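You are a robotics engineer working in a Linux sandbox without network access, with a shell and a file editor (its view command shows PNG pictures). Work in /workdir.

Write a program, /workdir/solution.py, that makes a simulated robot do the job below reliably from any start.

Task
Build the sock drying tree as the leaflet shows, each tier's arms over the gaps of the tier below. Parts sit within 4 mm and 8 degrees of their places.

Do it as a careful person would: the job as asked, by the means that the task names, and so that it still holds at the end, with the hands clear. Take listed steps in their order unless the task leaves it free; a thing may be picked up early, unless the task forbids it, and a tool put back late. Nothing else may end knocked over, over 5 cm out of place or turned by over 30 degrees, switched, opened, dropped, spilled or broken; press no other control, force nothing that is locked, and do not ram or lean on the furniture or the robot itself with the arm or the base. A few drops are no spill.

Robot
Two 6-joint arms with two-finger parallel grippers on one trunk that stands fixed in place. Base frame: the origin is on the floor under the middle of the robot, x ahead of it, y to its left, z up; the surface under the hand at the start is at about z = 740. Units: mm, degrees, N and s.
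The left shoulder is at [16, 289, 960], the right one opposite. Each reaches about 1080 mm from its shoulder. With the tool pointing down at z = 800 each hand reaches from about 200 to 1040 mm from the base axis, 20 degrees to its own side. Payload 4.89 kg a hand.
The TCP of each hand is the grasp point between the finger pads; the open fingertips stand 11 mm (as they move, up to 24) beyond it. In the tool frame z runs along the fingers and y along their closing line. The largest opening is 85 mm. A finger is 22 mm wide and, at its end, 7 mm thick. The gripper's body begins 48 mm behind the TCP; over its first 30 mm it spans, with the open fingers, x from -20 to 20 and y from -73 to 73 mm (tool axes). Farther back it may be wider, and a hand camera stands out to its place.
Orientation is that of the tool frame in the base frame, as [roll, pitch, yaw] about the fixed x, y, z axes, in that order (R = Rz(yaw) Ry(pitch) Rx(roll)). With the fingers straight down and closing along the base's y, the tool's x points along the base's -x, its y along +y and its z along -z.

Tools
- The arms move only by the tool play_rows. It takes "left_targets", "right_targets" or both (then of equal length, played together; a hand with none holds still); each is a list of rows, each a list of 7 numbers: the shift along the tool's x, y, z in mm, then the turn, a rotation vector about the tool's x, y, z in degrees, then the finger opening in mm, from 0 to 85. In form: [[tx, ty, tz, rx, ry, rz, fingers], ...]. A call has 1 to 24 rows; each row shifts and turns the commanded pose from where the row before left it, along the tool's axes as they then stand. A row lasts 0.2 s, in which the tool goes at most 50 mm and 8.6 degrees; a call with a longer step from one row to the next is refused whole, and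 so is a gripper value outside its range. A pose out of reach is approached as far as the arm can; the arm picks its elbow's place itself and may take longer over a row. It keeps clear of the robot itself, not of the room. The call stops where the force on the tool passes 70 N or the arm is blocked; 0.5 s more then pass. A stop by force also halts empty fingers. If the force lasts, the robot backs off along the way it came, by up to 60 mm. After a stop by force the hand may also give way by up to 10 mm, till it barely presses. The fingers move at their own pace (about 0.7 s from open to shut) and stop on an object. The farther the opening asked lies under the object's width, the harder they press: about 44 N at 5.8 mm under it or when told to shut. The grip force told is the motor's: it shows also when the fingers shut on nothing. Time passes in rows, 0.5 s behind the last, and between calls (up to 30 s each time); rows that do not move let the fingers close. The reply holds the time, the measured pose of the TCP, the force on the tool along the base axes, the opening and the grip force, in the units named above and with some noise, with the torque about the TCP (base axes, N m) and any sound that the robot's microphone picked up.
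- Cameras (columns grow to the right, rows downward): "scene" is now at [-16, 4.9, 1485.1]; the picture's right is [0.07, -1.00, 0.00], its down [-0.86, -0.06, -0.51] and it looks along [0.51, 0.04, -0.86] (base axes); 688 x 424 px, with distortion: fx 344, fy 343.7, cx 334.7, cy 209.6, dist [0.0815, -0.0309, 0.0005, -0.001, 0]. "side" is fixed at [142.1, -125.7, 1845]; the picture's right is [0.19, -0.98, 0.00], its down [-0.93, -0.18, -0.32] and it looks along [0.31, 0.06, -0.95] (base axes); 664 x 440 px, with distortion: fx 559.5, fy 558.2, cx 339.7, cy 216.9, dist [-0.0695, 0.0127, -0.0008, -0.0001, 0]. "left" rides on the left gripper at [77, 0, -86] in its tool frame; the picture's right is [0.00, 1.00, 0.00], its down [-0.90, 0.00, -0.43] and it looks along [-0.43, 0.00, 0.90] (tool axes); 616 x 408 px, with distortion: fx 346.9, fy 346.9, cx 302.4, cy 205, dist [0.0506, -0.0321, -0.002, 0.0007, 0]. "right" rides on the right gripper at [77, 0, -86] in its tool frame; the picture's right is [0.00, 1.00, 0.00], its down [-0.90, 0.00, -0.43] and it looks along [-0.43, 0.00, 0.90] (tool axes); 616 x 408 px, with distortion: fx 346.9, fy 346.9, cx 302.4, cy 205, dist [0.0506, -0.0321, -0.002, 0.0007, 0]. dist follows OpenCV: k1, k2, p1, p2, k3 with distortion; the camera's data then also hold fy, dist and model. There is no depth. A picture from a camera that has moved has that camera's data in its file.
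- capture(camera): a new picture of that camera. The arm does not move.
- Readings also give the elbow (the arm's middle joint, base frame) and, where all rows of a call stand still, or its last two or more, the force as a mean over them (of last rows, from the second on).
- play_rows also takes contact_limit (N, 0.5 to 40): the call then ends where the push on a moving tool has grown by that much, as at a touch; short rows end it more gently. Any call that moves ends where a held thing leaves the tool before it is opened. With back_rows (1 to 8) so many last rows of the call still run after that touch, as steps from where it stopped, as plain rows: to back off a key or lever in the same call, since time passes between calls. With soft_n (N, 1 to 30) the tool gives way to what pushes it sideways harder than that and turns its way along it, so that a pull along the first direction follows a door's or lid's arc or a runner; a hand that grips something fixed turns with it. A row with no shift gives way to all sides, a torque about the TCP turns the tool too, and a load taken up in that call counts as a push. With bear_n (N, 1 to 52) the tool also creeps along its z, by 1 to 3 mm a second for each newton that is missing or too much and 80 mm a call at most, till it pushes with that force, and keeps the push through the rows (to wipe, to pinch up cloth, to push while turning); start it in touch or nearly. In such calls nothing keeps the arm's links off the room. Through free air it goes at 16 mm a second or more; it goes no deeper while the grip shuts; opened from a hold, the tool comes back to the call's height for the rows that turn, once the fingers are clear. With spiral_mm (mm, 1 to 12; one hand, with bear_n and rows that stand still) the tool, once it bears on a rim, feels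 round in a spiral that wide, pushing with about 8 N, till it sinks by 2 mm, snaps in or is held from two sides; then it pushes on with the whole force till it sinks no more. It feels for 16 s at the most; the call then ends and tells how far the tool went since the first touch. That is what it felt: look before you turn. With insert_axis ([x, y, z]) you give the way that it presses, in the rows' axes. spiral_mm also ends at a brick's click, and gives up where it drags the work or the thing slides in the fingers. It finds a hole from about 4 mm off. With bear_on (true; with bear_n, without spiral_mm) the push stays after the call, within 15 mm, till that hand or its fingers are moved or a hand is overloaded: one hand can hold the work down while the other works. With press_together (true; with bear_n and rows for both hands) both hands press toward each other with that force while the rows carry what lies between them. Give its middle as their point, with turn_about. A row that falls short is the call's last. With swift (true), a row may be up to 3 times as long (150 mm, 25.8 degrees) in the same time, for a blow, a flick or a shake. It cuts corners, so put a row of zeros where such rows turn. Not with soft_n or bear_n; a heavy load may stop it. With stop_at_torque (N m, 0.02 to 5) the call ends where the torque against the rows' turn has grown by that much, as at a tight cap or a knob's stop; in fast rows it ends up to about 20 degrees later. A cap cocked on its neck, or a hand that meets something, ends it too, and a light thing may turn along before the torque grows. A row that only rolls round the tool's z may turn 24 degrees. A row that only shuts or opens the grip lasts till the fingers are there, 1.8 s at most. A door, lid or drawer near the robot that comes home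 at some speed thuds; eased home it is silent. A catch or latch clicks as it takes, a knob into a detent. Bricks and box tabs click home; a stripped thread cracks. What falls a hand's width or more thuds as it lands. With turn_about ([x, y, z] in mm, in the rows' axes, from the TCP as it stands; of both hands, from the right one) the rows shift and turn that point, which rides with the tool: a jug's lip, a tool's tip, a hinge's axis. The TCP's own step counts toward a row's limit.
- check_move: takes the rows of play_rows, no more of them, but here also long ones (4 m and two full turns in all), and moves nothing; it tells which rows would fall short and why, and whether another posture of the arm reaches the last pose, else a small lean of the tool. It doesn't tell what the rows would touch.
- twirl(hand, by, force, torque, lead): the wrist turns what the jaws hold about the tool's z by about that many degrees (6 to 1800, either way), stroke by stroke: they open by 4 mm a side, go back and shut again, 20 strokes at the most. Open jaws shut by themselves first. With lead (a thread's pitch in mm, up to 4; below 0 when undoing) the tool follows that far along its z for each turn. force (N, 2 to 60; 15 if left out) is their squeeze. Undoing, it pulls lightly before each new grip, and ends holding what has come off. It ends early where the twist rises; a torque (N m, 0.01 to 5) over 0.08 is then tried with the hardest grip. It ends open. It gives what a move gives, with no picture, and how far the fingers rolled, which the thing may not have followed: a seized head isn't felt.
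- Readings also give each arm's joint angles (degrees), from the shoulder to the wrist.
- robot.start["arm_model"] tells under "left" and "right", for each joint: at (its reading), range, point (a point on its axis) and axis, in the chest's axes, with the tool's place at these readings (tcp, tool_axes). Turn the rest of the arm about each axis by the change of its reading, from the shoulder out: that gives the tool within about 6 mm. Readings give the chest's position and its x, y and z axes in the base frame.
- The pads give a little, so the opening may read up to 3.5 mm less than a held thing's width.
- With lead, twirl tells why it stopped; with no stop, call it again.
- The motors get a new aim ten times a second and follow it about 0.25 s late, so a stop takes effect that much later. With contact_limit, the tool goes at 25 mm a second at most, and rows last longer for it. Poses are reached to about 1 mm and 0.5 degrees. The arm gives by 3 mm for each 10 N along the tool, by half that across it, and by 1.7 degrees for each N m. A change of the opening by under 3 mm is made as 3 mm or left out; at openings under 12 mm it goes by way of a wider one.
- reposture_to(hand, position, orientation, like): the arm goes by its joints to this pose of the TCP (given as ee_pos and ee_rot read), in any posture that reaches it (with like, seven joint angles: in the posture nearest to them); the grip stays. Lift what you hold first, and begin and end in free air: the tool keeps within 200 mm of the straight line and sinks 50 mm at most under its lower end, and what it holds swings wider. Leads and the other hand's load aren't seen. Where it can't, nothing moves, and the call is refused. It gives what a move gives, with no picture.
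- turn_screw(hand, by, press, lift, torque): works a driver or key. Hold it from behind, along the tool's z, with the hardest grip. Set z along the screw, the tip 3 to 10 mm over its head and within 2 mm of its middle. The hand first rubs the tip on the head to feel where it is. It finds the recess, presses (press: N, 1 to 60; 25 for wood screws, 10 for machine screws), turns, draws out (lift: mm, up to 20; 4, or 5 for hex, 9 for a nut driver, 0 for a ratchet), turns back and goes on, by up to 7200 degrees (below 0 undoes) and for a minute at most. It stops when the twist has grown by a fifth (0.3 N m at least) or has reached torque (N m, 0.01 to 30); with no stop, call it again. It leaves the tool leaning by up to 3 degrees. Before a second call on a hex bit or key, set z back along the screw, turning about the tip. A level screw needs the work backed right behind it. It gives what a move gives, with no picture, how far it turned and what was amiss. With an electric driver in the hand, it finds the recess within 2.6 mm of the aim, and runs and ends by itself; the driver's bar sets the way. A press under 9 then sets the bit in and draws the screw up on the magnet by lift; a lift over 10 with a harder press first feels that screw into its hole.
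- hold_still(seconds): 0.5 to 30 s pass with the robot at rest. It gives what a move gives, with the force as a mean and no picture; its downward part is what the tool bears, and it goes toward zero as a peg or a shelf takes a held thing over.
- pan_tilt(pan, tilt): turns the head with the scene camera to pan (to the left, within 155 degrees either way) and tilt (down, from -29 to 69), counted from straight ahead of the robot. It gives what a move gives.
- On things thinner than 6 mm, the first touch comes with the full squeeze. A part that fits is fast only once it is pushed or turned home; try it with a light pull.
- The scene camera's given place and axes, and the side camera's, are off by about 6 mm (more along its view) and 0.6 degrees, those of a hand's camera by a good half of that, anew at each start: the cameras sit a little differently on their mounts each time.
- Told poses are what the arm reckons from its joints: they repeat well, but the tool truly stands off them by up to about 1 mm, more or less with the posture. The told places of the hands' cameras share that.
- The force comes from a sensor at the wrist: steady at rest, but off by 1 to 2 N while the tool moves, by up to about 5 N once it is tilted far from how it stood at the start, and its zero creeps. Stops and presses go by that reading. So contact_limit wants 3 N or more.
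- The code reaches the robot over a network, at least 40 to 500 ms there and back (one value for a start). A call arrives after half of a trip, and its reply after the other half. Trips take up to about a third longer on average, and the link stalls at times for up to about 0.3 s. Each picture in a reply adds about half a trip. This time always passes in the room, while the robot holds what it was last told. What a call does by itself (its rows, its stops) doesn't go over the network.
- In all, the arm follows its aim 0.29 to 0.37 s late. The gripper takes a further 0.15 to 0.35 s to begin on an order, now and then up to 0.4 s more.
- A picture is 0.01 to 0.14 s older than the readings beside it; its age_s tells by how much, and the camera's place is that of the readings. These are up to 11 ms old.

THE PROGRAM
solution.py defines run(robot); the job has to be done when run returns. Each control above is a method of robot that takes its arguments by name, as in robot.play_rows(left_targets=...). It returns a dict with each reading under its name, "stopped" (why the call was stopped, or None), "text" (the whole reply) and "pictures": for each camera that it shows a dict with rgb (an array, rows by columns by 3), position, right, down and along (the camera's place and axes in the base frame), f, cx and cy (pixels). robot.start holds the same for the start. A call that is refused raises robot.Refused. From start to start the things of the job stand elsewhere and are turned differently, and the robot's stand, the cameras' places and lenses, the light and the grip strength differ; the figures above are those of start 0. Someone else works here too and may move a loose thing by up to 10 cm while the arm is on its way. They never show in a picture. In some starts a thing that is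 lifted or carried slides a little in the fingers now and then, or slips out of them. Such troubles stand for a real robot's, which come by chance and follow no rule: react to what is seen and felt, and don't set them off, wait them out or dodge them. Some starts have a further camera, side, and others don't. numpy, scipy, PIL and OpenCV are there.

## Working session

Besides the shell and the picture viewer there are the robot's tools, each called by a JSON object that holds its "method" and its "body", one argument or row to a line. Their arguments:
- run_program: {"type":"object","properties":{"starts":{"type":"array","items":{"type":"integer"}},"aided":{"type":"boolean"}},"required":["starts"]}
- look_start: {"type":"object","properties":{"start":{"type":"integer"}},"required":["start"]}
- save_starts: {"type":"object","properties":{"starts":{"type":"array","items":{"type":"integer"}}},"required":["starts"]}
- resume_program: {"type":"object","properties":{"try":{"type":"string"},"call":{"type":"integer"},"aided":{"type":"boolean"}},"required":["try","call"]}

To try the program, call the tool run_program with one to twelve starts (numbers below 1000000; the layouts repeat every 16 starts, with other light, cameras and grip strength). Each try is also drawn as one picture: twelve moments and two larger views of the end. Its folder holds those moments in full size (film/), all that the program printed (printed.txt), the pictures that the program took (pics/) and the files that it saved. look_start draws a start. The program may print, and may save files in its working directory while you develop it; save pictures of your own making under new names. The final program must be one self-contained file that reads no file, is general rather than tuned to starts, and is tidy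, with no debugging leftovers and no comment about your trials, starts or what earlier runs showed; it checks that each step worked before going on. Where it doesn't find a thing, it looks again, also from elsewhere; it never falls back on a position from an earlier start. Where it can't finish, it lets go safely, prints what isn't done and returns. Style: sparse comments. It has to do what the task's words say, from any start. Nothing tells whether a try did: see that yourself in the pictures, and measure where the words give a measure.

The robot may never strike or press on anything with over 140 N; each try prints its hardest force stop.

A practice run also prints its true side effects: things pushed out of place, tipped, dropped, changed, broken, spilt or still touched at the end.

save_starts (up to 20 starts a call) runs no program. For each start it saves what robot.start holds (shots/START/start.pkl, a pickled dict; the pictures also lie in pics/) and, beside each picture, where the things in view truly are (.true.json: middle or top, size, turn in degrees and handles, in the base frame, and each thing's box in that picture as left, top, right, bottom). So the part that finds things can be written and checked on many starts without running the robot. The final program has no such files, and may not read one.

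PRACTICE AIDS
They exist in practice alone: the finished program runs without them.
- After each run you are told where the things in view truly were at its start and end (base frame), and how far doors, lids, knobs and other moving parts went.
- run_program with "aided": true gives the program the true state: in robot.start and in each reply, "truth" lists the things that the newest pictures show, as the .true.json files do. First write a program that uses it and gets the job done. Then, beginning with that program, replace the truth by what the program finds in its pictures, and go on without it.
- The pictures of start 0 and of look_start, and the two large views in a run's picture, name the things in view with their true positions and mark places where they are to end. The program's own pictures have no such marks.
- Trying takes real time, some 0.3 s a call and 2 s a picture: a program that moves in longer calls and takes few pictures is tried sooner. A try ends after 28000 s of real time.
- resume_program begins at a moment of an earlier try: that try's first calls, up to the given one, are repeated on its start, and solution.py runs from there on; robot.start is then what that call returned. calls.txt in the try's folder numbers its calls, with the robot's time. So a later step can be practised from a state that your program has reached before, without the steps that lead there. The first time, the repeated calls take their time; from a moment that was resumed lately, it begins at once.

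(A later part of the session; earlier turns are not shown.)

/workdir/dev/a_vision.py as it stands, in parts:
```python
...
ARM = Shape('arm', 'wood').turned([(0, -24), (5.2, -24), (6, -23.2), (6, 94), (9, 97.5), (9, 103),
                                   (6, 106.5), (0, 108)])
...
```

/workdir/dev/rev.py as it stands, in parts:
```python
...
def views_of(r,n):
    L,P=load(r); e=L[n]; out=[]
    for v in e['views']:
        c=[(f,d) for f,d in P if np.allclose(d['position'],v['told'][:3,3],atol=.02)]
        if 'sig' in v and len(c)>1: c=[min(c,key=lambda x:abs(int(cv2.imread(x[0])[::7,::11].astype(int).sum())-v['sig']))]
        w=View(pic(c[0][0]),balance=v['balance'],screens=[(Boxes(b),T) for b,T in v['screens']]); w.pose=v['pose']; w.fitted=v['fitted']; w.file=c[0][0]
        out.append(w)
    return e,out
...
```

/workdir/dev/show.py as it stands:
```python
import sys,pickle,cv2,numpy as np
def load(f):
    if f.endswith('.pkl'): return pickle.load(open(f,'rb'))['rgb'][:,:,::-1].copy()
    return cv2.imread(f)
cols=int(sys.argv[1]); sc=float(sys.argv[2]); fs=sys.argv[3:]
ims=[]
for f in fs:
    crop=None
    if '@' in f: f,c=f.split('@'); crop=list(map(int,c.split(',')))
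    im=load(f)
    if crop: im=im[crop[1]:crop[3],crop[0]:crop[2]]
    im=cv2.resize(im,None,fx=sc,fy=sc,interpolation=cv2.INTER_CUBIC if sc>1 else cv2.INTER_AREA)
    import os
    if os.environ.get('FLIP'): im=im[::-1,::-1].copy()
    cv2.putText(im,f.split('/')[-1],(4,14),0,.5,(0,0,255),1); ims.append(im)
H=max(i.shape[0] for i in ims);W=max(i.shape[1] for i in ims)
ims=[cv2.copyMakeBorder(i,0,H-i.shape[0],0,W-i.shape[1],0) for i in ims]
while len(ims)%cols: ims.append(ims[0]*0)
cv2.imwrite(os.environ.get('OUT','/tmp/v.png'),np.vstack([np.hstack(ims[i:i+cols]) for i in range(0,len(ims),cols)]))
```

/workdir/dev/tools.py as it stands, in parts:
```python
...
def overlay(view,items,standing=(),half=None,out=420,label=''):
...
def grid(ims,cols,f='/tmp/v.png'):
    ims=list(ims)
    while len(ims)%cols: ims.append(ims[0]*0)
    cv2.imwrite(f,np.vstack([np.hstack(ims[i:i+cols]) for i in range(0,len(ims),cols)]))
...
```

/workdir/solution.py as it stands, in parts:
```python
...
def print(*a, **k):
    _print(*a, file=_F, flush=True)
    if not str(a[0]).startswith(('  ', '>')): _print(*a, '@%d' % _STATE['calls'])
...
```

```bash
cd /workdir/runs; for s in 4 6 9; do echo == $s; tail -28 010_start$s/log.txt | cut -c1-230; done
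```

```text
== 4
   fit#143 fit_beside_tree stem 0.72/370 [526.4, -22.6, 836.5] d[-0.3, 0.1, 0.0, 0.1, -0.0, -0.0] 
   fit#144 fit_beside_tree arm 0.53/123 [537.3, -86.9, 895.1] d[-0.3, -0.1, 0.4, -0.0, 0.0, 0.1] | stem 0.71/370 [526.5, -22.7, 836.3] d[-0.2, 0.0, -0.1, -0.0, -0.0, 0.1] 
   fit#145 fit_beside_tree arm 0.55/123 [537.3, -86.9, 895.1] d[-0.3, -0.1, 0.4, -0.1, 0.0, 0.1] | stem 0.71/370 [526.5, -22.7, 836.3] d[-0.2, 0.0, -0.1, -0.0, -0.0, 0.1] 
   extra: ["stopped in row 8 (right hand): the force on the tool changed by as much as was asked; the commanded pose now lies on the row's line, as far along as the tool got"]
   play r 24 {'contact_limit': 6} [ 541.4 -102.5  931.1] e [  3.5 -18.7  19.6] 0.4 F [ 0.7 -1.3  0. ] w 11.6 stopped in row 8 (right hand): the force on the tool changed by as much as was asked; the commanded pose now lies on the 
   play r 4  [ 542.7 -111.9  940.4] e [-0.5  0.1 -0.3] 0.1 F [-0.3 -0.4 -0.5] w 11.6 
   fit#146 fit_beside_tree stem 0.72/372 [526.3, -22.5, 836.5] d[-0.2, 0.2, 0.2, 0.0, 0.0, -0.1] 
   fit#147 fit_beside_tree arm 0.53/122 [538.0, -85.3, 895.8] d[0.4, -0.1, -0.2, -0.0, -0.1, 0.1] | stem 0.72/372 [526.4, -22.5, 836.4] d[-0.1, 0.2, 0.1, -0.0, 0.0, -0.1] 
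   fit#148 fit_beside_tree arm 0.54/124 [538.1, -85.3, 895.7] d[0.2, -0.0, 0.0, 0.0, 0.1, 0.0] | stem 0.72/372 [526.4, -22.5, 836.4] d[-0.1, 0.1, 0.1, -0.0, -0.0, -0.0] 
   extra: ["stopped in row 8 (right hand): the force on the tool changed by as much as was asked; the commanded pose now lies on the row's line, as far along as the tool got"]
   play r 24 {'contact_limit': 6} [ 541.2 -103.4  930.8] e [  3.5 -19.6  19.1] 0.4 F [-0.6 -0.5 -0.4] w 11.6 stopped in row 8 (right hand): the force on the tool changed by as much as was asked; the commanded pose now lies on the 
   play r 4  [ 542.3 -112.6  940.1] e [-0.6  0.1 -0.2] 0.0 F [-0.7 -0.5 -0.4] w 11.6 
   fit#149 fit_beside_tree stem 0.72/370 [526.4, -22.5, 836.5] d[0.0, -0.0, 0.1, 0.1, 0.0, -0.2] 
   fit#150 fit_beside_tree arm 0.54/123 [537.0, -86.2, 895.3] d[0.1, -0.0, 0.0, 0.0, -0.2, -0.0] | stem 0.70/370 [526.5, -22.6, 836.3] d[0.1, -0.1, -0.1, 0.0, -0.0, -0.1] 
   fit#151 fit_beside_tree arm 0.56/125 [537.1, -86.2, 895.3] d[0.1, -0.0, 0.0, 0.0, -0.2, -0.0] | stem 0.70/370 [526.5, -22.6, 836.3] d[0.1, -0.1, -0.1, 0.0, -0.0, -0.1] 
   extra: ["stopped in row 8 (right hand): the force on the tool changed by as much as was asked; the commanded pose now lies on the row's line, as far along as the tool got"]
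   play r 24 {'contact_limit': 6} [ 541.3 -103.1  931.1] e [  3.6 -19.   19.5] 0.3 F [ 0.1 -0.6  1. ] w 11.6 stopped in row 8 (right hand): the force on the tool changed by as much as was asked; the commanded pose now lies on the 
   play r 4  [ 543.1 -112.1  940.1] e [ 0.1  0.4 -0.5] 0.1 F [-0.4 -0.1 -0.5] w 11.6 
   fit#152 fit_beside_tree stem 0.73/372 [526.2, -22.5, 836.6] d[-0.2, 0.2, 0.3, 0.1, 0.1, -0.1] 
   fit#153 fit_beside_tree arm 0.54/123 [538.1, -85.4, 895.2] d[0.2, -0.2, 0.0, 0.0, 0.1, -0.0] | stem 0.72/372 [526.4, -22.6, 836.4] d[-0.0, 0.1, 0.1, 0.0, 0.1, -0.0] 
   fit#154 fit_beside_tree arm 0.55/124 [538.1, -85.4, 895.3] d[0.2, -0.3, -0.0, 0.0, 0.1, 0.0] | stem 0.72/372 [526.5, -22.6, 836.4] d[-0.0, 0.1, 0.1, 0.0, 0.1, -0.0] 
   extra: ["stopped in row 8 (right hand): the force on the tool changed by as much as was asked; the commanded pose now lies on the row's line, as far along as the tool got"]
   play r 24 {'contact_limit': 6} [ 541.5 -102.4  931.2] e [  3.4 -18.2  19.6] 0.3 F [-0.6 -1.6  0.5] w 11.6 stopped in row 8 (right hand): the force on the tool changed by as much as was asked; the commanded pose now lies on the 
   play r 4  [ 543.  -113.   940.2] e [-0.3 -0.9 -0.9] 0.0 F [-0.4  0.  -0.5] w 11.6 
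  !! insert the arm does not go in
  !! add the arm does not go in
TROUBLE the arm does not go in
END t=350 calls=193 cpu=64
== 6
> release left t=307 call=148 cpu=49
   play l 3  [446.4  65.8 898.5] e [0.5 0.1 0.3] 0.4 F [-0.3  0.   0.6] w 44.1 
   play l 8  [446.3  65.6 974.1] e [-0.1 -0.2  0.6] 0.0 F [-0.3  0.3  0.4] w 44.1 
> confirm left stem/. . t=312 call=150 cpu=49
   fit#136 fit_beside_tree stem 0.69/374 [446.4, 65.4, 776.2] d[0.2, -0.2, -0.5, 0.0, 0.3, 0.2] 
   fit#137 fit_beside_tree stem 0.71/625 [446.7, 65.6, 836.3] d[-0.0, -0.0, 0.1, -0.1, -0.3, 0.2] | stem 0.69/376 [446.5, 65.4, 776.3] d[0.2, -0.2, -0.4, 0.0, 0.3, 0.2] 
   fit#138 fit_beside_tree stem 0.71/625 [446.7, 65.6, 836.3] d[-0.0, -0.0, 0.1, -0.1, -0.3, 0.2] | stem 0.69/378 [446.5, 65.4, 776.3] d[0.2, -0.2, -0.4, 0.0, 0.3, 0.2] 
   seat error [-0.1 -0.   0. ] 0.3
> park left t=312 call=152 cpu=52
   play l 12  [ 451.2  370.  1029.4] e [ 1.2  0.  -0.4] 0.4 F [-0.4  0.4  0.2] w 44.1 
> add arm/0 t=319 call=154 cpu=52
> watch left arm/0 t=319 call=154 cpu=52
   play l 14  [328.1 184.6 979.1] e [ 0.5  0.4 -0.2] 0.3 F [ 0.9 -0.1  0.6] w 85.3 
> pick right arm t=324 call=156 cpu=52
   play r 27  [ 437.2 -259.   832.5] e [ 1.5 -1.   0.5] 0.2 F [0.9 0.2 0.8] w 21.2 
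   play r 2  [ 435.9 -258.   831.3] e [ 0.2  0.  -0.7] 0.1 F [1.5 0.3 0.6] w 21.2 
   fit#139 fit_stored arm 0.92/100 [429.0, -206.1, 762.0] d[-2.7, -0.5, 0.7, -0.0, -0.0, 0.2] 
   play r 5  [ 433.  -258.3  798.2] e [-0.   0.2 -0.4] 0.1 F [0.7 0.3 1.1] w 21.2 
   play r 10 {'contact_limit': 8} [ 433.  -258.1  772.8] e [-0.   0.4  0.2] 0.1 F [1.  0.  0.8] w 21.2 
   play r 3  [ 433.1 -258.2  772.7] e [0.1 0.3 0.1] 0.3 F [1.5 0.  1. ] w 12.0 
   play r 9  [ 432.9 -258.2  842.9] e [-0.1  0.3  0.3] 0.4 F [1.4 0.3 0.1] w 12.0 
> carry right arm/0 t=344 call=165 cpu=53
   extra: ['the right forearm leant on something, up to 24 N', 'stops so far: 1', 'stopped in row 6 (right hand): the arm was blocked; the commanded pose is now the measured one']
   play r 32  [ 431.9 -257.8  930.3] e [ -77.9 -393.    -9.6] 137.1 F [1.1 0.4 0.9] w 12.0 stopped in row 6 (right hand): the arm was blocked; the commanded pose is now the measured one
  !! carry the right hand was stopped: stopped in row 6 (right hand): the arm was blocked; the commanded pose is now the measured one
  !! add the right hand was stopped: stopped in row 6 (right hand): the arm was blocked; the commanded pose is now the measured one
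TROUBLE the right hand was stopped: stopped in row 6 (right hand): the arm was blocked; the commanded pose is now the measured one
END t=346 calls=170 cpu=53
== 9
   fit#186 fit_beside_tree arm 0.62/100 [488.1, -10.2, 958.9] d[-0.4, -0.0, 0.0, 0.0, 0.4, -0.0] | stem 0.75/338 [503.6, 51.7, 897.3] d[0.3, -0.2, -0.1, -0.0, 0.2, 0.0] 
   fit#187 fit_beside_tree arm 0.62/100 [488.1, -10.2, 958.9] d[-0.4, -0.0, -0.0, 0.0, 0.4, -0.0] | stem 0.75/338 [503.6, 51.7, 897.3] d[0.3, -0.2, -0.1, -0.0, 0.2, 0.0] 
   extra: ["stopped in row 9 (right hand): the force on the tool changed by as much as was asked; the commanded pose now lies on the row's line, as far along as the tool got"]
   play r 24 {'contact_limit': 6} [484.3 -23.8 991.3] e [ -4.6 -17.2  19.6] 0.2 F [-1.1 -1.4  1.4] w 11.5 stopped in row 9 (right hand): the force on the tool changed by as much as was asked; the commanded pose now lies on the row
   play r 4  [ 480.9  -34.2 1001. ] e [-0.8 -0.5 -0.6] 0.1 F [-0.2  0.3 -0.1] w 11.5 
   fit#188 fit_beside_tree stem 0.75/337 [503.7, 51.7, 897.3] d[0.1, 0.0, -0.0, -0.0, -0.0, -0.2] 
   fit#189 fit_beside_tree arm 0.58/99 [486.6, -10.4, 957.0] d[-0.7, 0.1, 0.8, 0.1, 0.9, -0.1] | stem 0.75/337 [503.7, 51.8, 897.3] d[0.1, 0.1, 0.0, 0.0, -0.0, -0.2] 
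   fit#190 fit_beside_tree arm 0.58/99 [486.6, -10.4, 957.0] d[-0.7, 0.1, 0.8, 0.1, 0.8, -0.1] | stem 0.76/337 [503.7, 51.8, 897.3] d[0.1, 0.1, 0.0, 0.0, -0.0, -0.2] 
   extra: ["stopped in row 9 (right hand): the force on the tool changed by as much as was asked; the commanded pose now lies on the row's line, as far along as the tool got"]
   play r 24 {'contact_limit': 6} [483.8 -23.3 990.9] e [ -5.  -17.8  18.5] 0.3 F [-0.6 -1.   2.7] w 11.5 stopped in row 9 (right hand): the force on the tool changed by as much as was asked; the commanded pose now lies on the row
   play r 4  [ 481.1  -33.8 1000.5] e [-0.  -0.4 -0.9] 0.1 F [-0.4  0.1 -0.3] w 11.5 
   fit#191 fit_beside_tree stem 0.72/337 [503.7, 51.7, 897.3] d[0.1, -0.1, -0.1, -0.0, 0.1, -0.4] 
   fit#192 fit_beside_tree arm 0.63/103 [486.9, -10.4, 956.0] d[0.7, 0.1, -0.4, -0.1, -0.8, 0.1] | stem 0.72/337 [503.7, 51.7, 897.3] d[0.1, -0.0, 0.0, 0.0, 0.0, -0.4] 
   fit#193 fit_beside_tree arm 0.62/103 [486.9, -10.4, 956.0] d[0.7, 0.1, -0.4, -0.1, -0.7, 0.1] | stem 0.73/337 [503.7, 51.7, 897.4] d[0.1, -0.0, 0.0, 0.0, 0.1, -0.4] 
   extra: ["stopped in row 8 (right hand): the force on the tool changed by as much as was asked; the commanded pose now lies on the row's line, as far along as the tool got"]
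   play r 23 {'contact_limit': 6} [483.2 -24.  990.5] e [ -5.  -17.6  18.4] 0.3 F [-1.  -0.7  2.8] w 11.5 stopped in row 8 (right hand): the force on the tool changed by as much as was asked; the commanded pose now lies on the row
   play r 4  [ 480.4  -34.7 1000.5] e [-0.  -0.5 -0.6] 0.1 F [-0.1  0.6 -0.1] w 11.5 
   fit#194 fit_beside_tree stem 0.72/329 [503.7, 51.7, 897.3] d[-0.0, -0.1, -0.1, -0.0, -0.0, -0.1] 
   fit#195 fit_beside_tree arm 0.57/102 [486.3, -10.9, 956.5] d[-0.6, -0.1, 0.4, 0.1, 1.2, -0.1] | stem 0.72/329 [503.8, 51.7, 897.3] d[0.1, -0.1, -0.0, -0.0, -0.0, -0.1] 
   fit#196 fit_beside_tree arm 0.56/102 [486.3, -11.0, 956.6] d[-0.7, -0.1, 0.4, 0.1, 1.2, -0.1] | stem 0.72/329 [503.8, 51.7, 897.3] d[0.1, -0.1, -0.0, -0.0, -0.0, -0.1] 
   extra: ["stopped in row 8 (right hand): the force on the tool changed by as much as was asked; the commanded pose now lies on the row's line, as far along as the tool got"]
   play r 24 {'contact_limit': 6} [484.  -23.2 991.2] e [ -4.5 -17.7  18.9] 0.5 F [-0.5 -1.2  1.6] w 11.5 stopped in row 8 (right hand): the force on the tool changed by as much as was asked; the commanded pose now lies on the row
   play r 4  [ 480.5  -34.2 1000.4] e [-0.7 -1.  -1.3] 0.4 F [-0.8  0.1 -0.1] w 11.5 
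   play r 2  [ 481.2  -33.  1001.5] e [-0.   0.2 -0.2] 0.0 F [-0.1  0.   0. ] w 11.5 
  !! insert the arm does not go in
  !! add the arm does not go in
TROUBLE the arm does not go in
END t=671 calls=323 cpu=98
```

```bash
cd /workdir/dev; S=500 python3 rev.py 10/4 154; cp /tmp/v.png /tmp/a.png; S=500 python3 rev.py 10/9 196; python3 -c "
import cv2,numpy as np
cv2.imwrite('/tmp/v.png',np.vstack([cv2.imread('/tmp/a.png'),cv2.imread('/tmp/v.png')]))"
```

```text
(no output)
```

View /tmp/v.png

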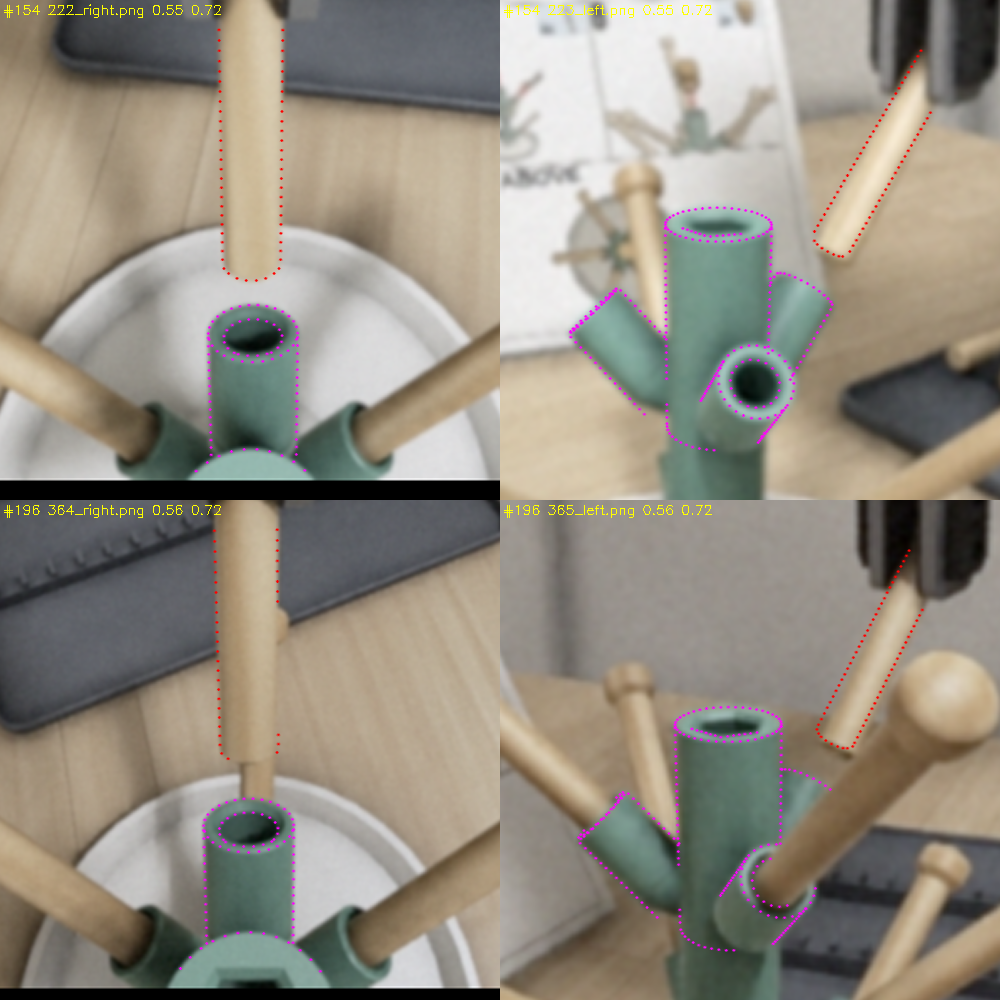

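View /workdir/runs/010_start6/film.png

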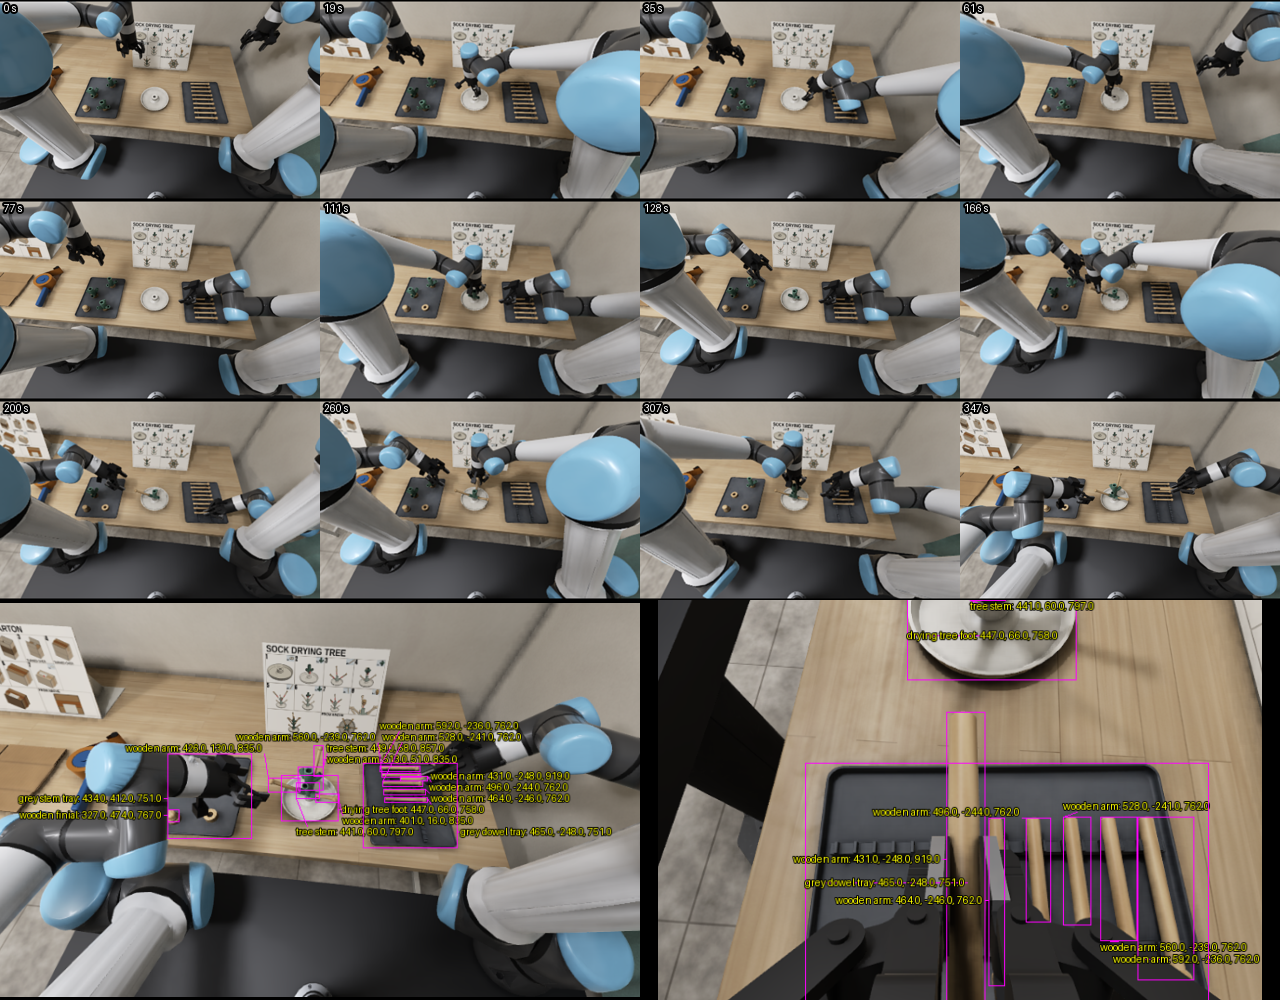

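```bash
cd /workdir/runs; tail -52 010_start4/log.txt | head -26 | grep -v extra | cut -c1-200; echo; tail -44 010_start9/log.txt | head -16 | grep -v extra| cut -c1-200; echo; for s in 5 7; do grep -A5 '> insert right' 010_start$s/log.txt | grep 'tree arm' | awk 'NR%2==0' | cut -c1-110; done; grep -h 'extra' 010_*/log.txt | sort | uniq -c | cut -c1-200
```

```text
> watch left arm/0 t=289 call=154 cpu=52
   play l 15  [388.6  73.6 981.5] e [-0.3  0.1  0.6] 0.4 F [-0.7 -0.3  1.4] w 85.2 
> pick right arm t=294 call=156 cpu=52
   play r 27  [ 473.4 -318.8  832.9] e [-0.4 -1.   0.1] 0.1 F [-0.4  1.7  0.2] w 20.8 
   fit#136 fit_stored arm 0.86/96 [471.4, -266.2, 762.7] d[1.0, -0.9, 0.7, -0.0, -0.0, 0.2] 
   play r 5  [ 474.6 -319.9  799.4] e [-0.2 -1.2 -0. ] 0.3 F [-0.1  1.3  0.5] w 20.8 
   play r 10 {'contact_limit': 8} [ 474.3 -320.   773.5] e [-0.5 -1.3  0.1] 0.3 F [-0.7  1.8  0.7] w 20.8 
   play r 3  [ 474.3 -320.   773.5] e [-0.5 -1.3  0.1] 0.3 F [-0.6  1.7  0.5] w 11.6 
   play r 9  [ 475.1 -319.9  843.2] e [ 0.3 -1.2 -0.2] 0.3 F [-0.5  1.2 -0.5] w 11.6 
> carry right arm/0 t=310 call=164 cpu=52
   play r 17  [ 542.7 -116.2  941.5] e [ 0.3 -0.9 -1.1] 0.2 F [ 0.3  0.  -0.1] w 11.6 
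> insert right arm/0 t=315 call=166 cpu=52
   fit#137 fit_beside_tree stem 0.72/371 [526.9, -22.8, 836.8] d[-0.1, -0.6, -0.4, 0.2, 0.3, 0.2] 
   fit#138 fit_beside_tree arm 0.53/127 [537.9, -86.5, 899.1] d[-2.1, -0.3, -1.4, -0.0, 3.7, 0.1] | stem 0.72/371 [527.1, -22.8, 836.7] d[0.1, -0.6, -0.5, 0.2, 0.2, 0.3] 
   fit#139 fit_beside_tree arm 0.53/127 [537.9, -86.5, 899.0] d[-2.1, -0.3, -1.4, -0.1, 3.8, 0.1] | stem 0.71/371 [527.1, -22.8, 836.7] d[0.1, -0.6, -0.5, 0.2, 0.3, 0.3] 
   play r 24 {'contact_limit': 6} [ 542.2 -104.2  929.8] e [  4.2 -19.3  18.5] 0.1 F [ 0.1 -1.1  0.6] w 11.6 stopped in row 8 (right hand): the force on the tool changed by as much as was asked; the c
   play r 4  [ 543.4 -114.4  939.8] e [-0.5 -0.5  0.2] 0.0 F [ 0.2  0.4 -0.5] w 11.6 
   fit#140 fit_beside_tree stem 0.71/366 [526.6, -22.6, 836.6] d[-0.5, 0.2, -0.1, 0.1, 0.1, 0.0] 
   fit#141 fit_beside_tree arm 0.54/123 [538.8, -87.8, 895.5] d[-0.5, -0.1, 0.2, 0.0, 0.1, 0.0] | stem 0.71/366 [526.7, -22.7, 836.4] d[-0.4, 0.1, -0.2, 0.1, 0.1, 0.1] 
   fit#142 fit_beside_tree arm 0.53/123 [538.8, -87.7, 895.6] d[-0.5, -0.2, 0.1, -0.0, 0.1, 0.0] | stem 0.71/366 [526.7, -22.7, 836.5] d[-0.4, 0.1, -0.2, 0.1, 0.1, 0.1] 
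   play r 24 {'contact_limit': 6} [ 541.1 -103.6  930.5] e [  3.2 -19.4  19.3] 0.3 F [-0.3 -0.2 -0.7] w 11.6 stopped in row 8 (right hand): the force on the tool changed by as much as was asked; the c
   play r 4  [ 542.3 -113.1  939.8] e [-0.5 -0.2 -0.2] 0.1 F [-0.1 -0.2 -0.5] w 11.6 
   fit#143 fit_beside_tree stem 0.72/370 [526.4, -22.6, 836.5] d[-0.3, 0.1, 0.0, 0.1, -0.0, -0.0] 
   fit#144 fit_beside_tree arm 0.53/123 [537.3, -86.9, 895.1] d[-0.3, -0.1, 0.4, -0.0, 0.0, 0.1] | stem 0.71/370 [526.5, -22.7, 836.3] d[-0.2, 0.0, -0.1, -0.0, -0.0, 0.1] 

   play r 9  [ 583.7 -226.2  844.4] e [ 0.4 -0.3  1. ] 0.2 F [ 0.  -0.1  1.2] w 11.5 
> carry right arm/2 t=625 call=293 cpu=84
   play r 20  [ 480.9  -39.4 1003.5] e [ 0.4 -0.5  0.9] 0.3 F [-0.3 -0.7  1. ] w 11.5 
> insert right arm/2 t=630 call=295 cpu=84
   fit#179 fit_beside_tree stem 0.76/332 [503.4, 51.6, 897.3] d[-0.2, -0.0, -0.2, -0.0, 0.1, 0.1] 
   fit#180 fit_beside_tree arm 0.55/102 [487.9, -9.8, 959.3] d[-1.0, 0.2, 0.9, 0.4, 4.5, -0.5] | stem 0.75/332 [503.4, 51.6, 897.4] d[-0.3, 0.1, -0.2, 0.0, 0.1, 0.1] 
   fit#181 fit_beside_tree arm 0.57/95 [487.2, -12.3, 962.2] d[-3.9, 0.2, -1.6, 0.4, 5.3, -0.5] | stem 0.76/332 [503.3, 51.7, 897.3] d[-0.4, 0.1, -0.2, 0.0, 0.1, 0.1] 
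   play r 2  [ 481.3  -34.3 1001.5] e [-0.3 -0.6  1.1] 0.4 F [-0.9 -0.1  0.2] w 11.5 
   fit#182 fit_beside_tree stem 0.75/337 [503.4, 51.7, 897.3] d[0.0, 0.1, -0.0, -0.0, -0.0, -0.1] 
   fit#183 fit_beside_tree arm 0.64/100 [487.3, -10.8, 957.1] d[0.9, 0.1, -0.0, 0.0, -1.2, -0.0] | stem 0.75/337 [503.3, 51.8, 897.4] d[-0.0, 0.1, 0.1, 0.0, -0.0, -0.1] 
   fit#184 fit_beside_tree arm 0.65/100 [487.3, -10.8, 957.2] d[0.9, 0.1, -0.0, 0.0, -1.2, 0.0] | stem 0.75/337 [503.3, 51.8, 897.4] d[-0.0, 0.1, 0.0, 0.0, -0.0, -0.1] 
   play r 23 {'contact_limit': 6} [484.8 -23.4 991.2] e [ -3.4 -16.5  19.5] 0.4 F [-1.1 -1.4  2.9] w 11.5 stopped in row 9 (right hand): the force on the tool changed by as much as was asked; the comm
   play r 5  [ 482.   -34.3 1000.5] e [-0.  -0.5 -1.5] 0.1 F [-0.1  0.5 -0.1] w 11.5 
   play r 2  [ 482.   -34.4 1002.5] e [-0.  -0.6  0.5] 0.1 F [-0.8  0.5 -0.5] w 11.5 
   fit#185 fit_beside_tree stem 0.75/338 [503.6, 51.6, 897.3] d[0.3, -0.2, -0.1, -0.1, 0.2, 0.0] 

   fit#111 fit_beside_tree arm 0.74/117 [556.9, -39.9, 837.3] d[-0.9, 0.3, -0.5, -0.0, 0.5, 0.0] | stem 0.75/3
   fit#118 fit_beside_tree arm 0.82/155 [446.5, -9.6, 839.0] d[-2.0, -0.2, -1.6, -0.0, 0.4, -0.0] | stem 0.77/
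   fit#125 fit_beside_tree arm 0.84/130 [477.5, -118.5, 838.2] d[-0.1, -0.6, -1.4, -0.3, -0.4, 0.2] | stem 0.7
   fit#139 fit_beside_tree arm 0.69/148 [509.7, 6.0, 898.0] d[-0.0, 0.4, -0.4, -0.3, 0.5, 0.3] | stem 0.70/361
   fit#146 fit_beside_tree arm 0.80/127 [430.3, -73.2, 899.8] d[-1.1, -0.3, -1.7, -0.5, -0.4, 0.4] | stem 0.74
   fit#153 fit_beside_tree arm 0.81/130 [540.2, -99.3, 900.1] d[0.3, 0.7, -2.1, -0.2, 0.3, 0.2] | stem 0.71/34
   fit#167 fit_beside_tree arm 0.60/103 [554.6, -36.8, 959.4] d[-1.3, 0.0, -1.9, -0.6, 1.4, 0.6] | stem 0.73/3
   fit#174 fit_beside_tree arm 0.75/123 [444.3, -11.1, 959.3] d[-1.3, -0.4, -1.5, -0.4, 0.2, 0.4] | stem 0.63/
   fit#184 fit_beside_tree arm 0.51/122 [479.0, -119.5, 957.6] d[-0.6, -1.0, -1.4, 0.0, 0.5, -0.1] | stem 0.69
   fit#111 fit_beside_tree arm 0.70/134 [541.6, 74.3, 838.6] d[-1.7, 0.2, -2.1, -0.2, 0.3, 0.3] | stem 0.77/36
   fit#118 fit_beside_tree arm 0.83/152 [427.6, 84.2, 837.9] d[-1.3, -0.3, -0.5, 0.3, 0.2, -0.3] | stem 0.70/3
   fit#125 fit_beside_tree arm 0.75/131 [479.3, -18.2, 837.6] d[-0.3, 0.5, -1.3, 0.0, 0.3, -0.0] | stem 0.77/3
   fit#139 fit_beside_tree arm 0.66/124 [537.7, 11.6, 897.1] d[-0.6, 0.8, -1.1, 0.1, -0.1, -0.1] | stem 0.69/3
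   fit#146 fit_beside_tree arm 0.73/145 [484.8, 112.4, 897.3] d[-1.3, 0.4, -1.3, 0.3, 0.2, -0.2] | stem 0.75/3
   fit#153 fit_beside_tree arm 0.78/137 [425.7, 14.8, 898.6] d[-0.6, -0.7, -1.4, -0.6, 0.5, 0.6] | stem 0.71/3
   fit#167 fit_beside_tree arm 0.73/102 [541.1, 76.6, 958.8] d[-1.4, -0.4, -2.5, 0.1, -0.0, -0.1] | stem 0.76/
   fit#174 fit_beside_tree arm 0.83/133 [428.2, 82.3, 957.7] d[-0.5, -1.1, -1.0, -0.0, 0.1, 0.1] | stem 0.71/3
   fit#181 fit_beside_tree arm 0.51/105 [481.0, -18.4, 958.0] d[-0.7, 0.2, -0.3, -0.0, 1.0, -0.0] | stem 0.71/
      1    extra: ["stopped in row 12 (right hand): the force on the tool changed by as much as was asked; the commanded pose now lies on the row's line, as far along as the tool got"]
      1    extra: ["stopped in row 19 (left hand): the force on the tool changed by as much as was asked; the commanded pose now lies on the row's line, as far along as the tool got"]
      1    extra: ["stopped in row 20 (left hand): the force on the tool changed by as much as was asked; the commanded pose now lies on the row's line, as far along as the tool got"]
      1    extra: ["stopped in row 24 (right hand): the force on the tool changed by as much as was asked; the commanded pose now lies on the row's line, as far along as the tool got"]
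      8    extra: ["stopped in row 8 (right hand): the force on the tool changed by as much as was asked; the commanded pose now lies on the row's line, as far along as the tool got"]
      3    extra: ["stopped in row 9 (right hand): the force on the tool changed by as much as was asked; the commanded pose now lies on the row's line, as far along as the tool got"]
      1    extra: ['the right forearm leant on something, up to 24 N', 'stops so far: 1', 'stopped in row 6 (right hand): the arm was blocked; the commanded pose is now the measured one']
```

```bash
cd /workdir/dev; cat > t4.py <<'E'
from rev import *
ims=[]
for r,n in (('10/4',138),('10/9',180)):
    e,V=views_of(r,n)
    g=e['guesses'][0]
    for v in V[1:]:
        for T,l in ((g['prior'],'prior'),(g['pose'],'fit')):
            ims.append(overlay(v,[(ARM,T)],half=45,out=500,label=l+' '+v.file[-14:]))
grid(ims,2)
E
python3 t4.py
```

```text
(no output)
```

View /tmp/v.png

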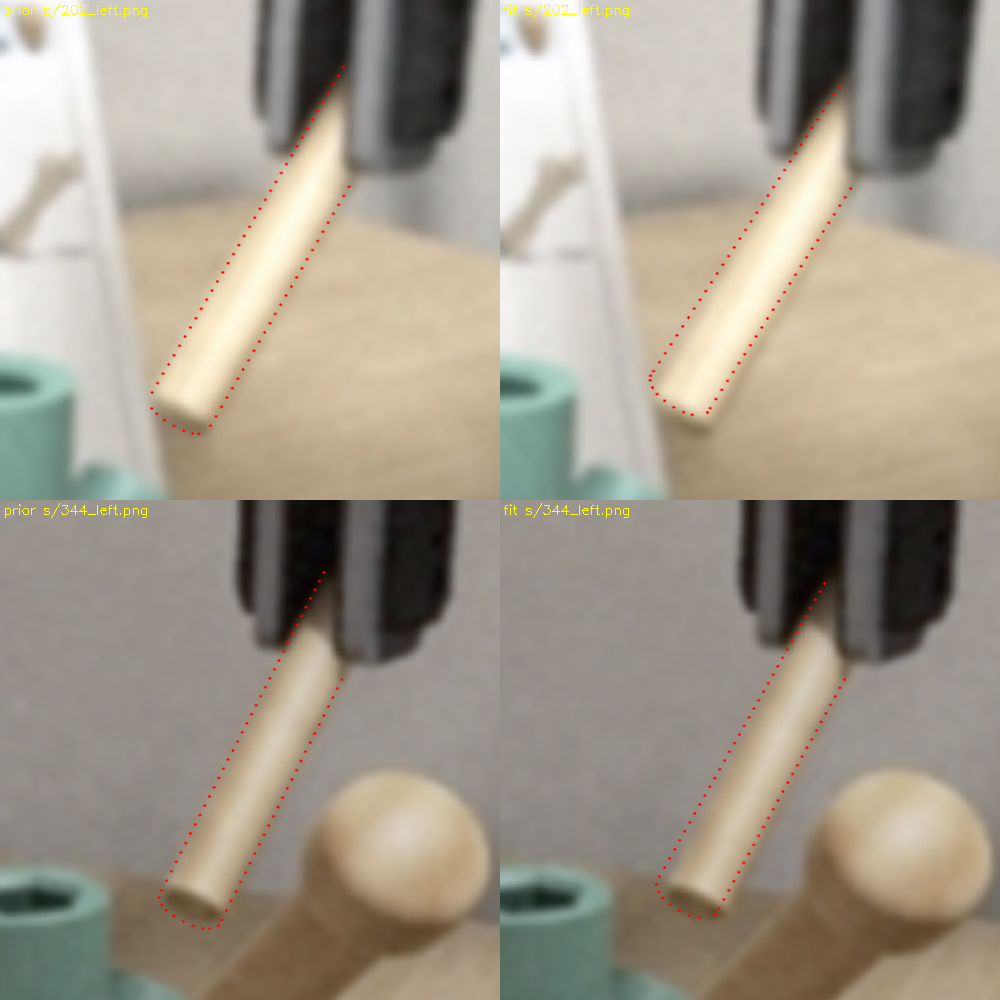

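```bash
cd /workdir/dev
cat > x1.py <<'E'
def run(robot):
    print(robot.start['text'][-900:])
    for p,t in ((-50,25),(-85,15),(-85,55),(0,15),(80,25)):
        robot.pan_tilt(pan=p,tilt=t); robot.capture(camera='scene')
E
cp x1.py ../solution.py; sed -n 160,170p ../runs/010_start6/calls.txt; grep -h -A3 '> insert' ../runs/010_start[018]/log.txt | grep 'tree stem.*|' | cut -c1-120
```

```text
160 333.4 s play_rows
161 333.6 s capture
162 335.8 s play_rows
163 338.8 s play_rows
164 340.9 s play_rows
165 343.6 s play_rows
166 344.0 s check_move
167 345.9 s play_rows
168 346.1 s capture
169 346.6 s capture
170 346.9 s capture
   fit#79 fit_beside_tree stem 0.75/496 [412.1, 2.4, 810.5] d[-0.4, 0.2, 0.9, 0.1, -0.0, 0.2] | foot 0.87/357 [412.6, 1.
   fit#80 fit_beside_tree stem 0.75/496 [412.1, 2.4, 810.5] d[-0.4, 0.2, 0.9, 0.1, -0.0, 0.2] | foot 0.87/357 [412.6, 1.
   fit#79 fit_beside_tree stem 0.73/513 [344.6, -6.8, 809.3] d[-0.5, -0.2, 0.6, 0.0, 0.3, -0.1] | foot 0.81/373 [344.0, 
   fit#80 fit_beside_tree stem 0.73/513 [344.6, -6.8, 809.3] d[-0.5, -0.2, 0.6, 0.0, 0.3, -0.1] | foot 0.81/373 [344.0, 
   fit#79 fit_beside_tree stem 0.73/468 [384.0, 19.0, 809.6] d[-0.4, -0.3, 0.4, -0.1, 0.3, -0.0] | foot 0.82/372 [384.5,
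   fit#80 fit_beside_tree stem 0.73/468 [384.0, 19.0, 809.6] d[-0.5, -0.3, 0.4, -0.1, 0.3, -0.0] | foot 0.82/372 [384.5,
```

{"method": "resume_program", "body": {
  "try": "010_start6",
  "call": 167
}}

```text
start 6: the program ran to its end; ended at 358 s after 10 calls; force stops 0; side effects: tree arm is still touched; picture: runs/011_start6/film.png
truly, at the start (base frame, mm): drying tree foot middle [447.0, 66.0, 758.0], turned 109.0 degrees; tree stem middle [528.0, 363.0, 784.0], turned -78.0 degrees; wooden arm middle [337.0, -256.0, 762.0], turned -176.0 degrees; wooden arm middle [370.0, -253.0, 762.0], turned 4.0 degrees; wooden arm middle [402.0, -251.0, 762.0], turned 4.0 degrees; tree stem middle [439.0, 457.0, 784.0], turned -38.0 degrees; wooden arm middle [434.0, -248.0, 762.0], turned 4.0 degrees; wooden arm middle [466.0, -246.0, 762.0], turned 4.0 degrees; wooden arm middle [497.0, -244.0, 762.0], turned -176.0 degrees; tree stem middle [344.0, 356.0, 784.0], turned -108.0 degrees; wooden arm middle [530.0, -241.0, 762.0], turned 4.0 degrees; wooden arm middle [561.0, -239.0, 762.0], turned 4.0 degrees; wooden arm middle [592.0, -236.0, 762.0], turned -176.0 degrees; wooden finial middle [327.0, 474.0, 767.0], turned -88.0 degrees; drying tree leaflet middle [822.0, 55.0, 873.0], turned -90.0 degrees; grey stem tray middle [434.0, 412.0, 751.0], turned -88.0 degrees
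truly, at the end (base frame, mm): drying tree foot middle [447.0, 66.0, 758.0], turned 109.0 degrees; tree stem middle [528.0, 363.0, 784.0], turned -78.0 degrees; wooden arm middle [426.0, 130.0, 835.0], turned -60.0 degrees; wooden arm middle [401.0, 16.0, 835.0], turned 92.0 degrees; wooden arm middle [513.0, 51.0, 835.0], turned -176.0 degrees; tree stem middle [449.0, 58.0, 857.0], turned -72.0 degrees; wooden arm middle [431.0, -248.0, 919.0], turned -179.0 degrees; wooden arm middle [464.0, -246.0, 762.0], turned -176.0 degrees; wooden arm middle [496.0, -244.0, 762.0], turned -176.0 degrees; tree stem middle [441.0, 60.0, 797.0], turned -132.0 degrees; wooden arm middle [528.0, -241.0, 762.0], turned -176.0 degrees; wooden arm middle [560.0, -239.0, 762.0], turned -176.0 degrees; wooden arm middle [592.0, -236.0, 762.0], turned -176.0 degrees; wooden finial middle [327.0, 474.0, 767.0], turned -88.0 degrees; grey dowel tray middle [465.0, -248.0, 751.0], turned -86.0 degrees; grey stem tray middle [434.0, 412.0, 751.0], turned -88.0 degrees
eft_ee_rot: [-179.8, 42.3, 134.8]
left_contact_force: [0.7, 0.0, 0.0]
left_torque: [-0.03, 0.07, -0.01]
left_grip_width: 85.3
left_finger_force: 0.3
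left_joint angles: [-5.7, -47.2, 0.0, 158.1, 140.7, 58.4, -42.3]
left_elbow: [-250.2, 381.8, 1249.0]
right_ee_pos: [432.2, -257.9, 930.3]
right_ee_rot: [179.7, -45.1, 94.4]
right_contact_force: [1.1, 0.4, 0.9]
right_torque: [-0.15, 0.06, 0.18]
right_grip_width: 12.0
right_finger_force: 27.0
right_joint angles: [-21.7, -5.4, 0.0, 133.6, 104.7, 50.4, 55.4]
right_elbow: [25.0, -399.0, 1383.1]
right joints allow a turn about the tool's z of: [120.0, -230.0]
the right forearm leant on something, up to 24 N
chest position: [-0.0, 0.0, 960.2]
chest axes: [[1.0, 0.0, 0.0002], [0.0, 1.0, 0.0], [-0.0002, 0.0, 1.0]]
head pan, tilt: [5.9, 58.0]
stops so far: 1
stopped in row 6 (right hand): the arm was blocked; the commanded pose is now the measured one
```

```bash
cd /workdir/dev; ls ../runs/011_start6/pics; python3 show.py 2 1 $(ls ../runs/011_start6/pics/*scene.png)
```

```text
205_scene.json
205_scene.png
207_scene.json
207_scene.png
209_scene.json
209_scene.png
211_scene.json
211_scene.png
213_scene.json
213_scene.png
```

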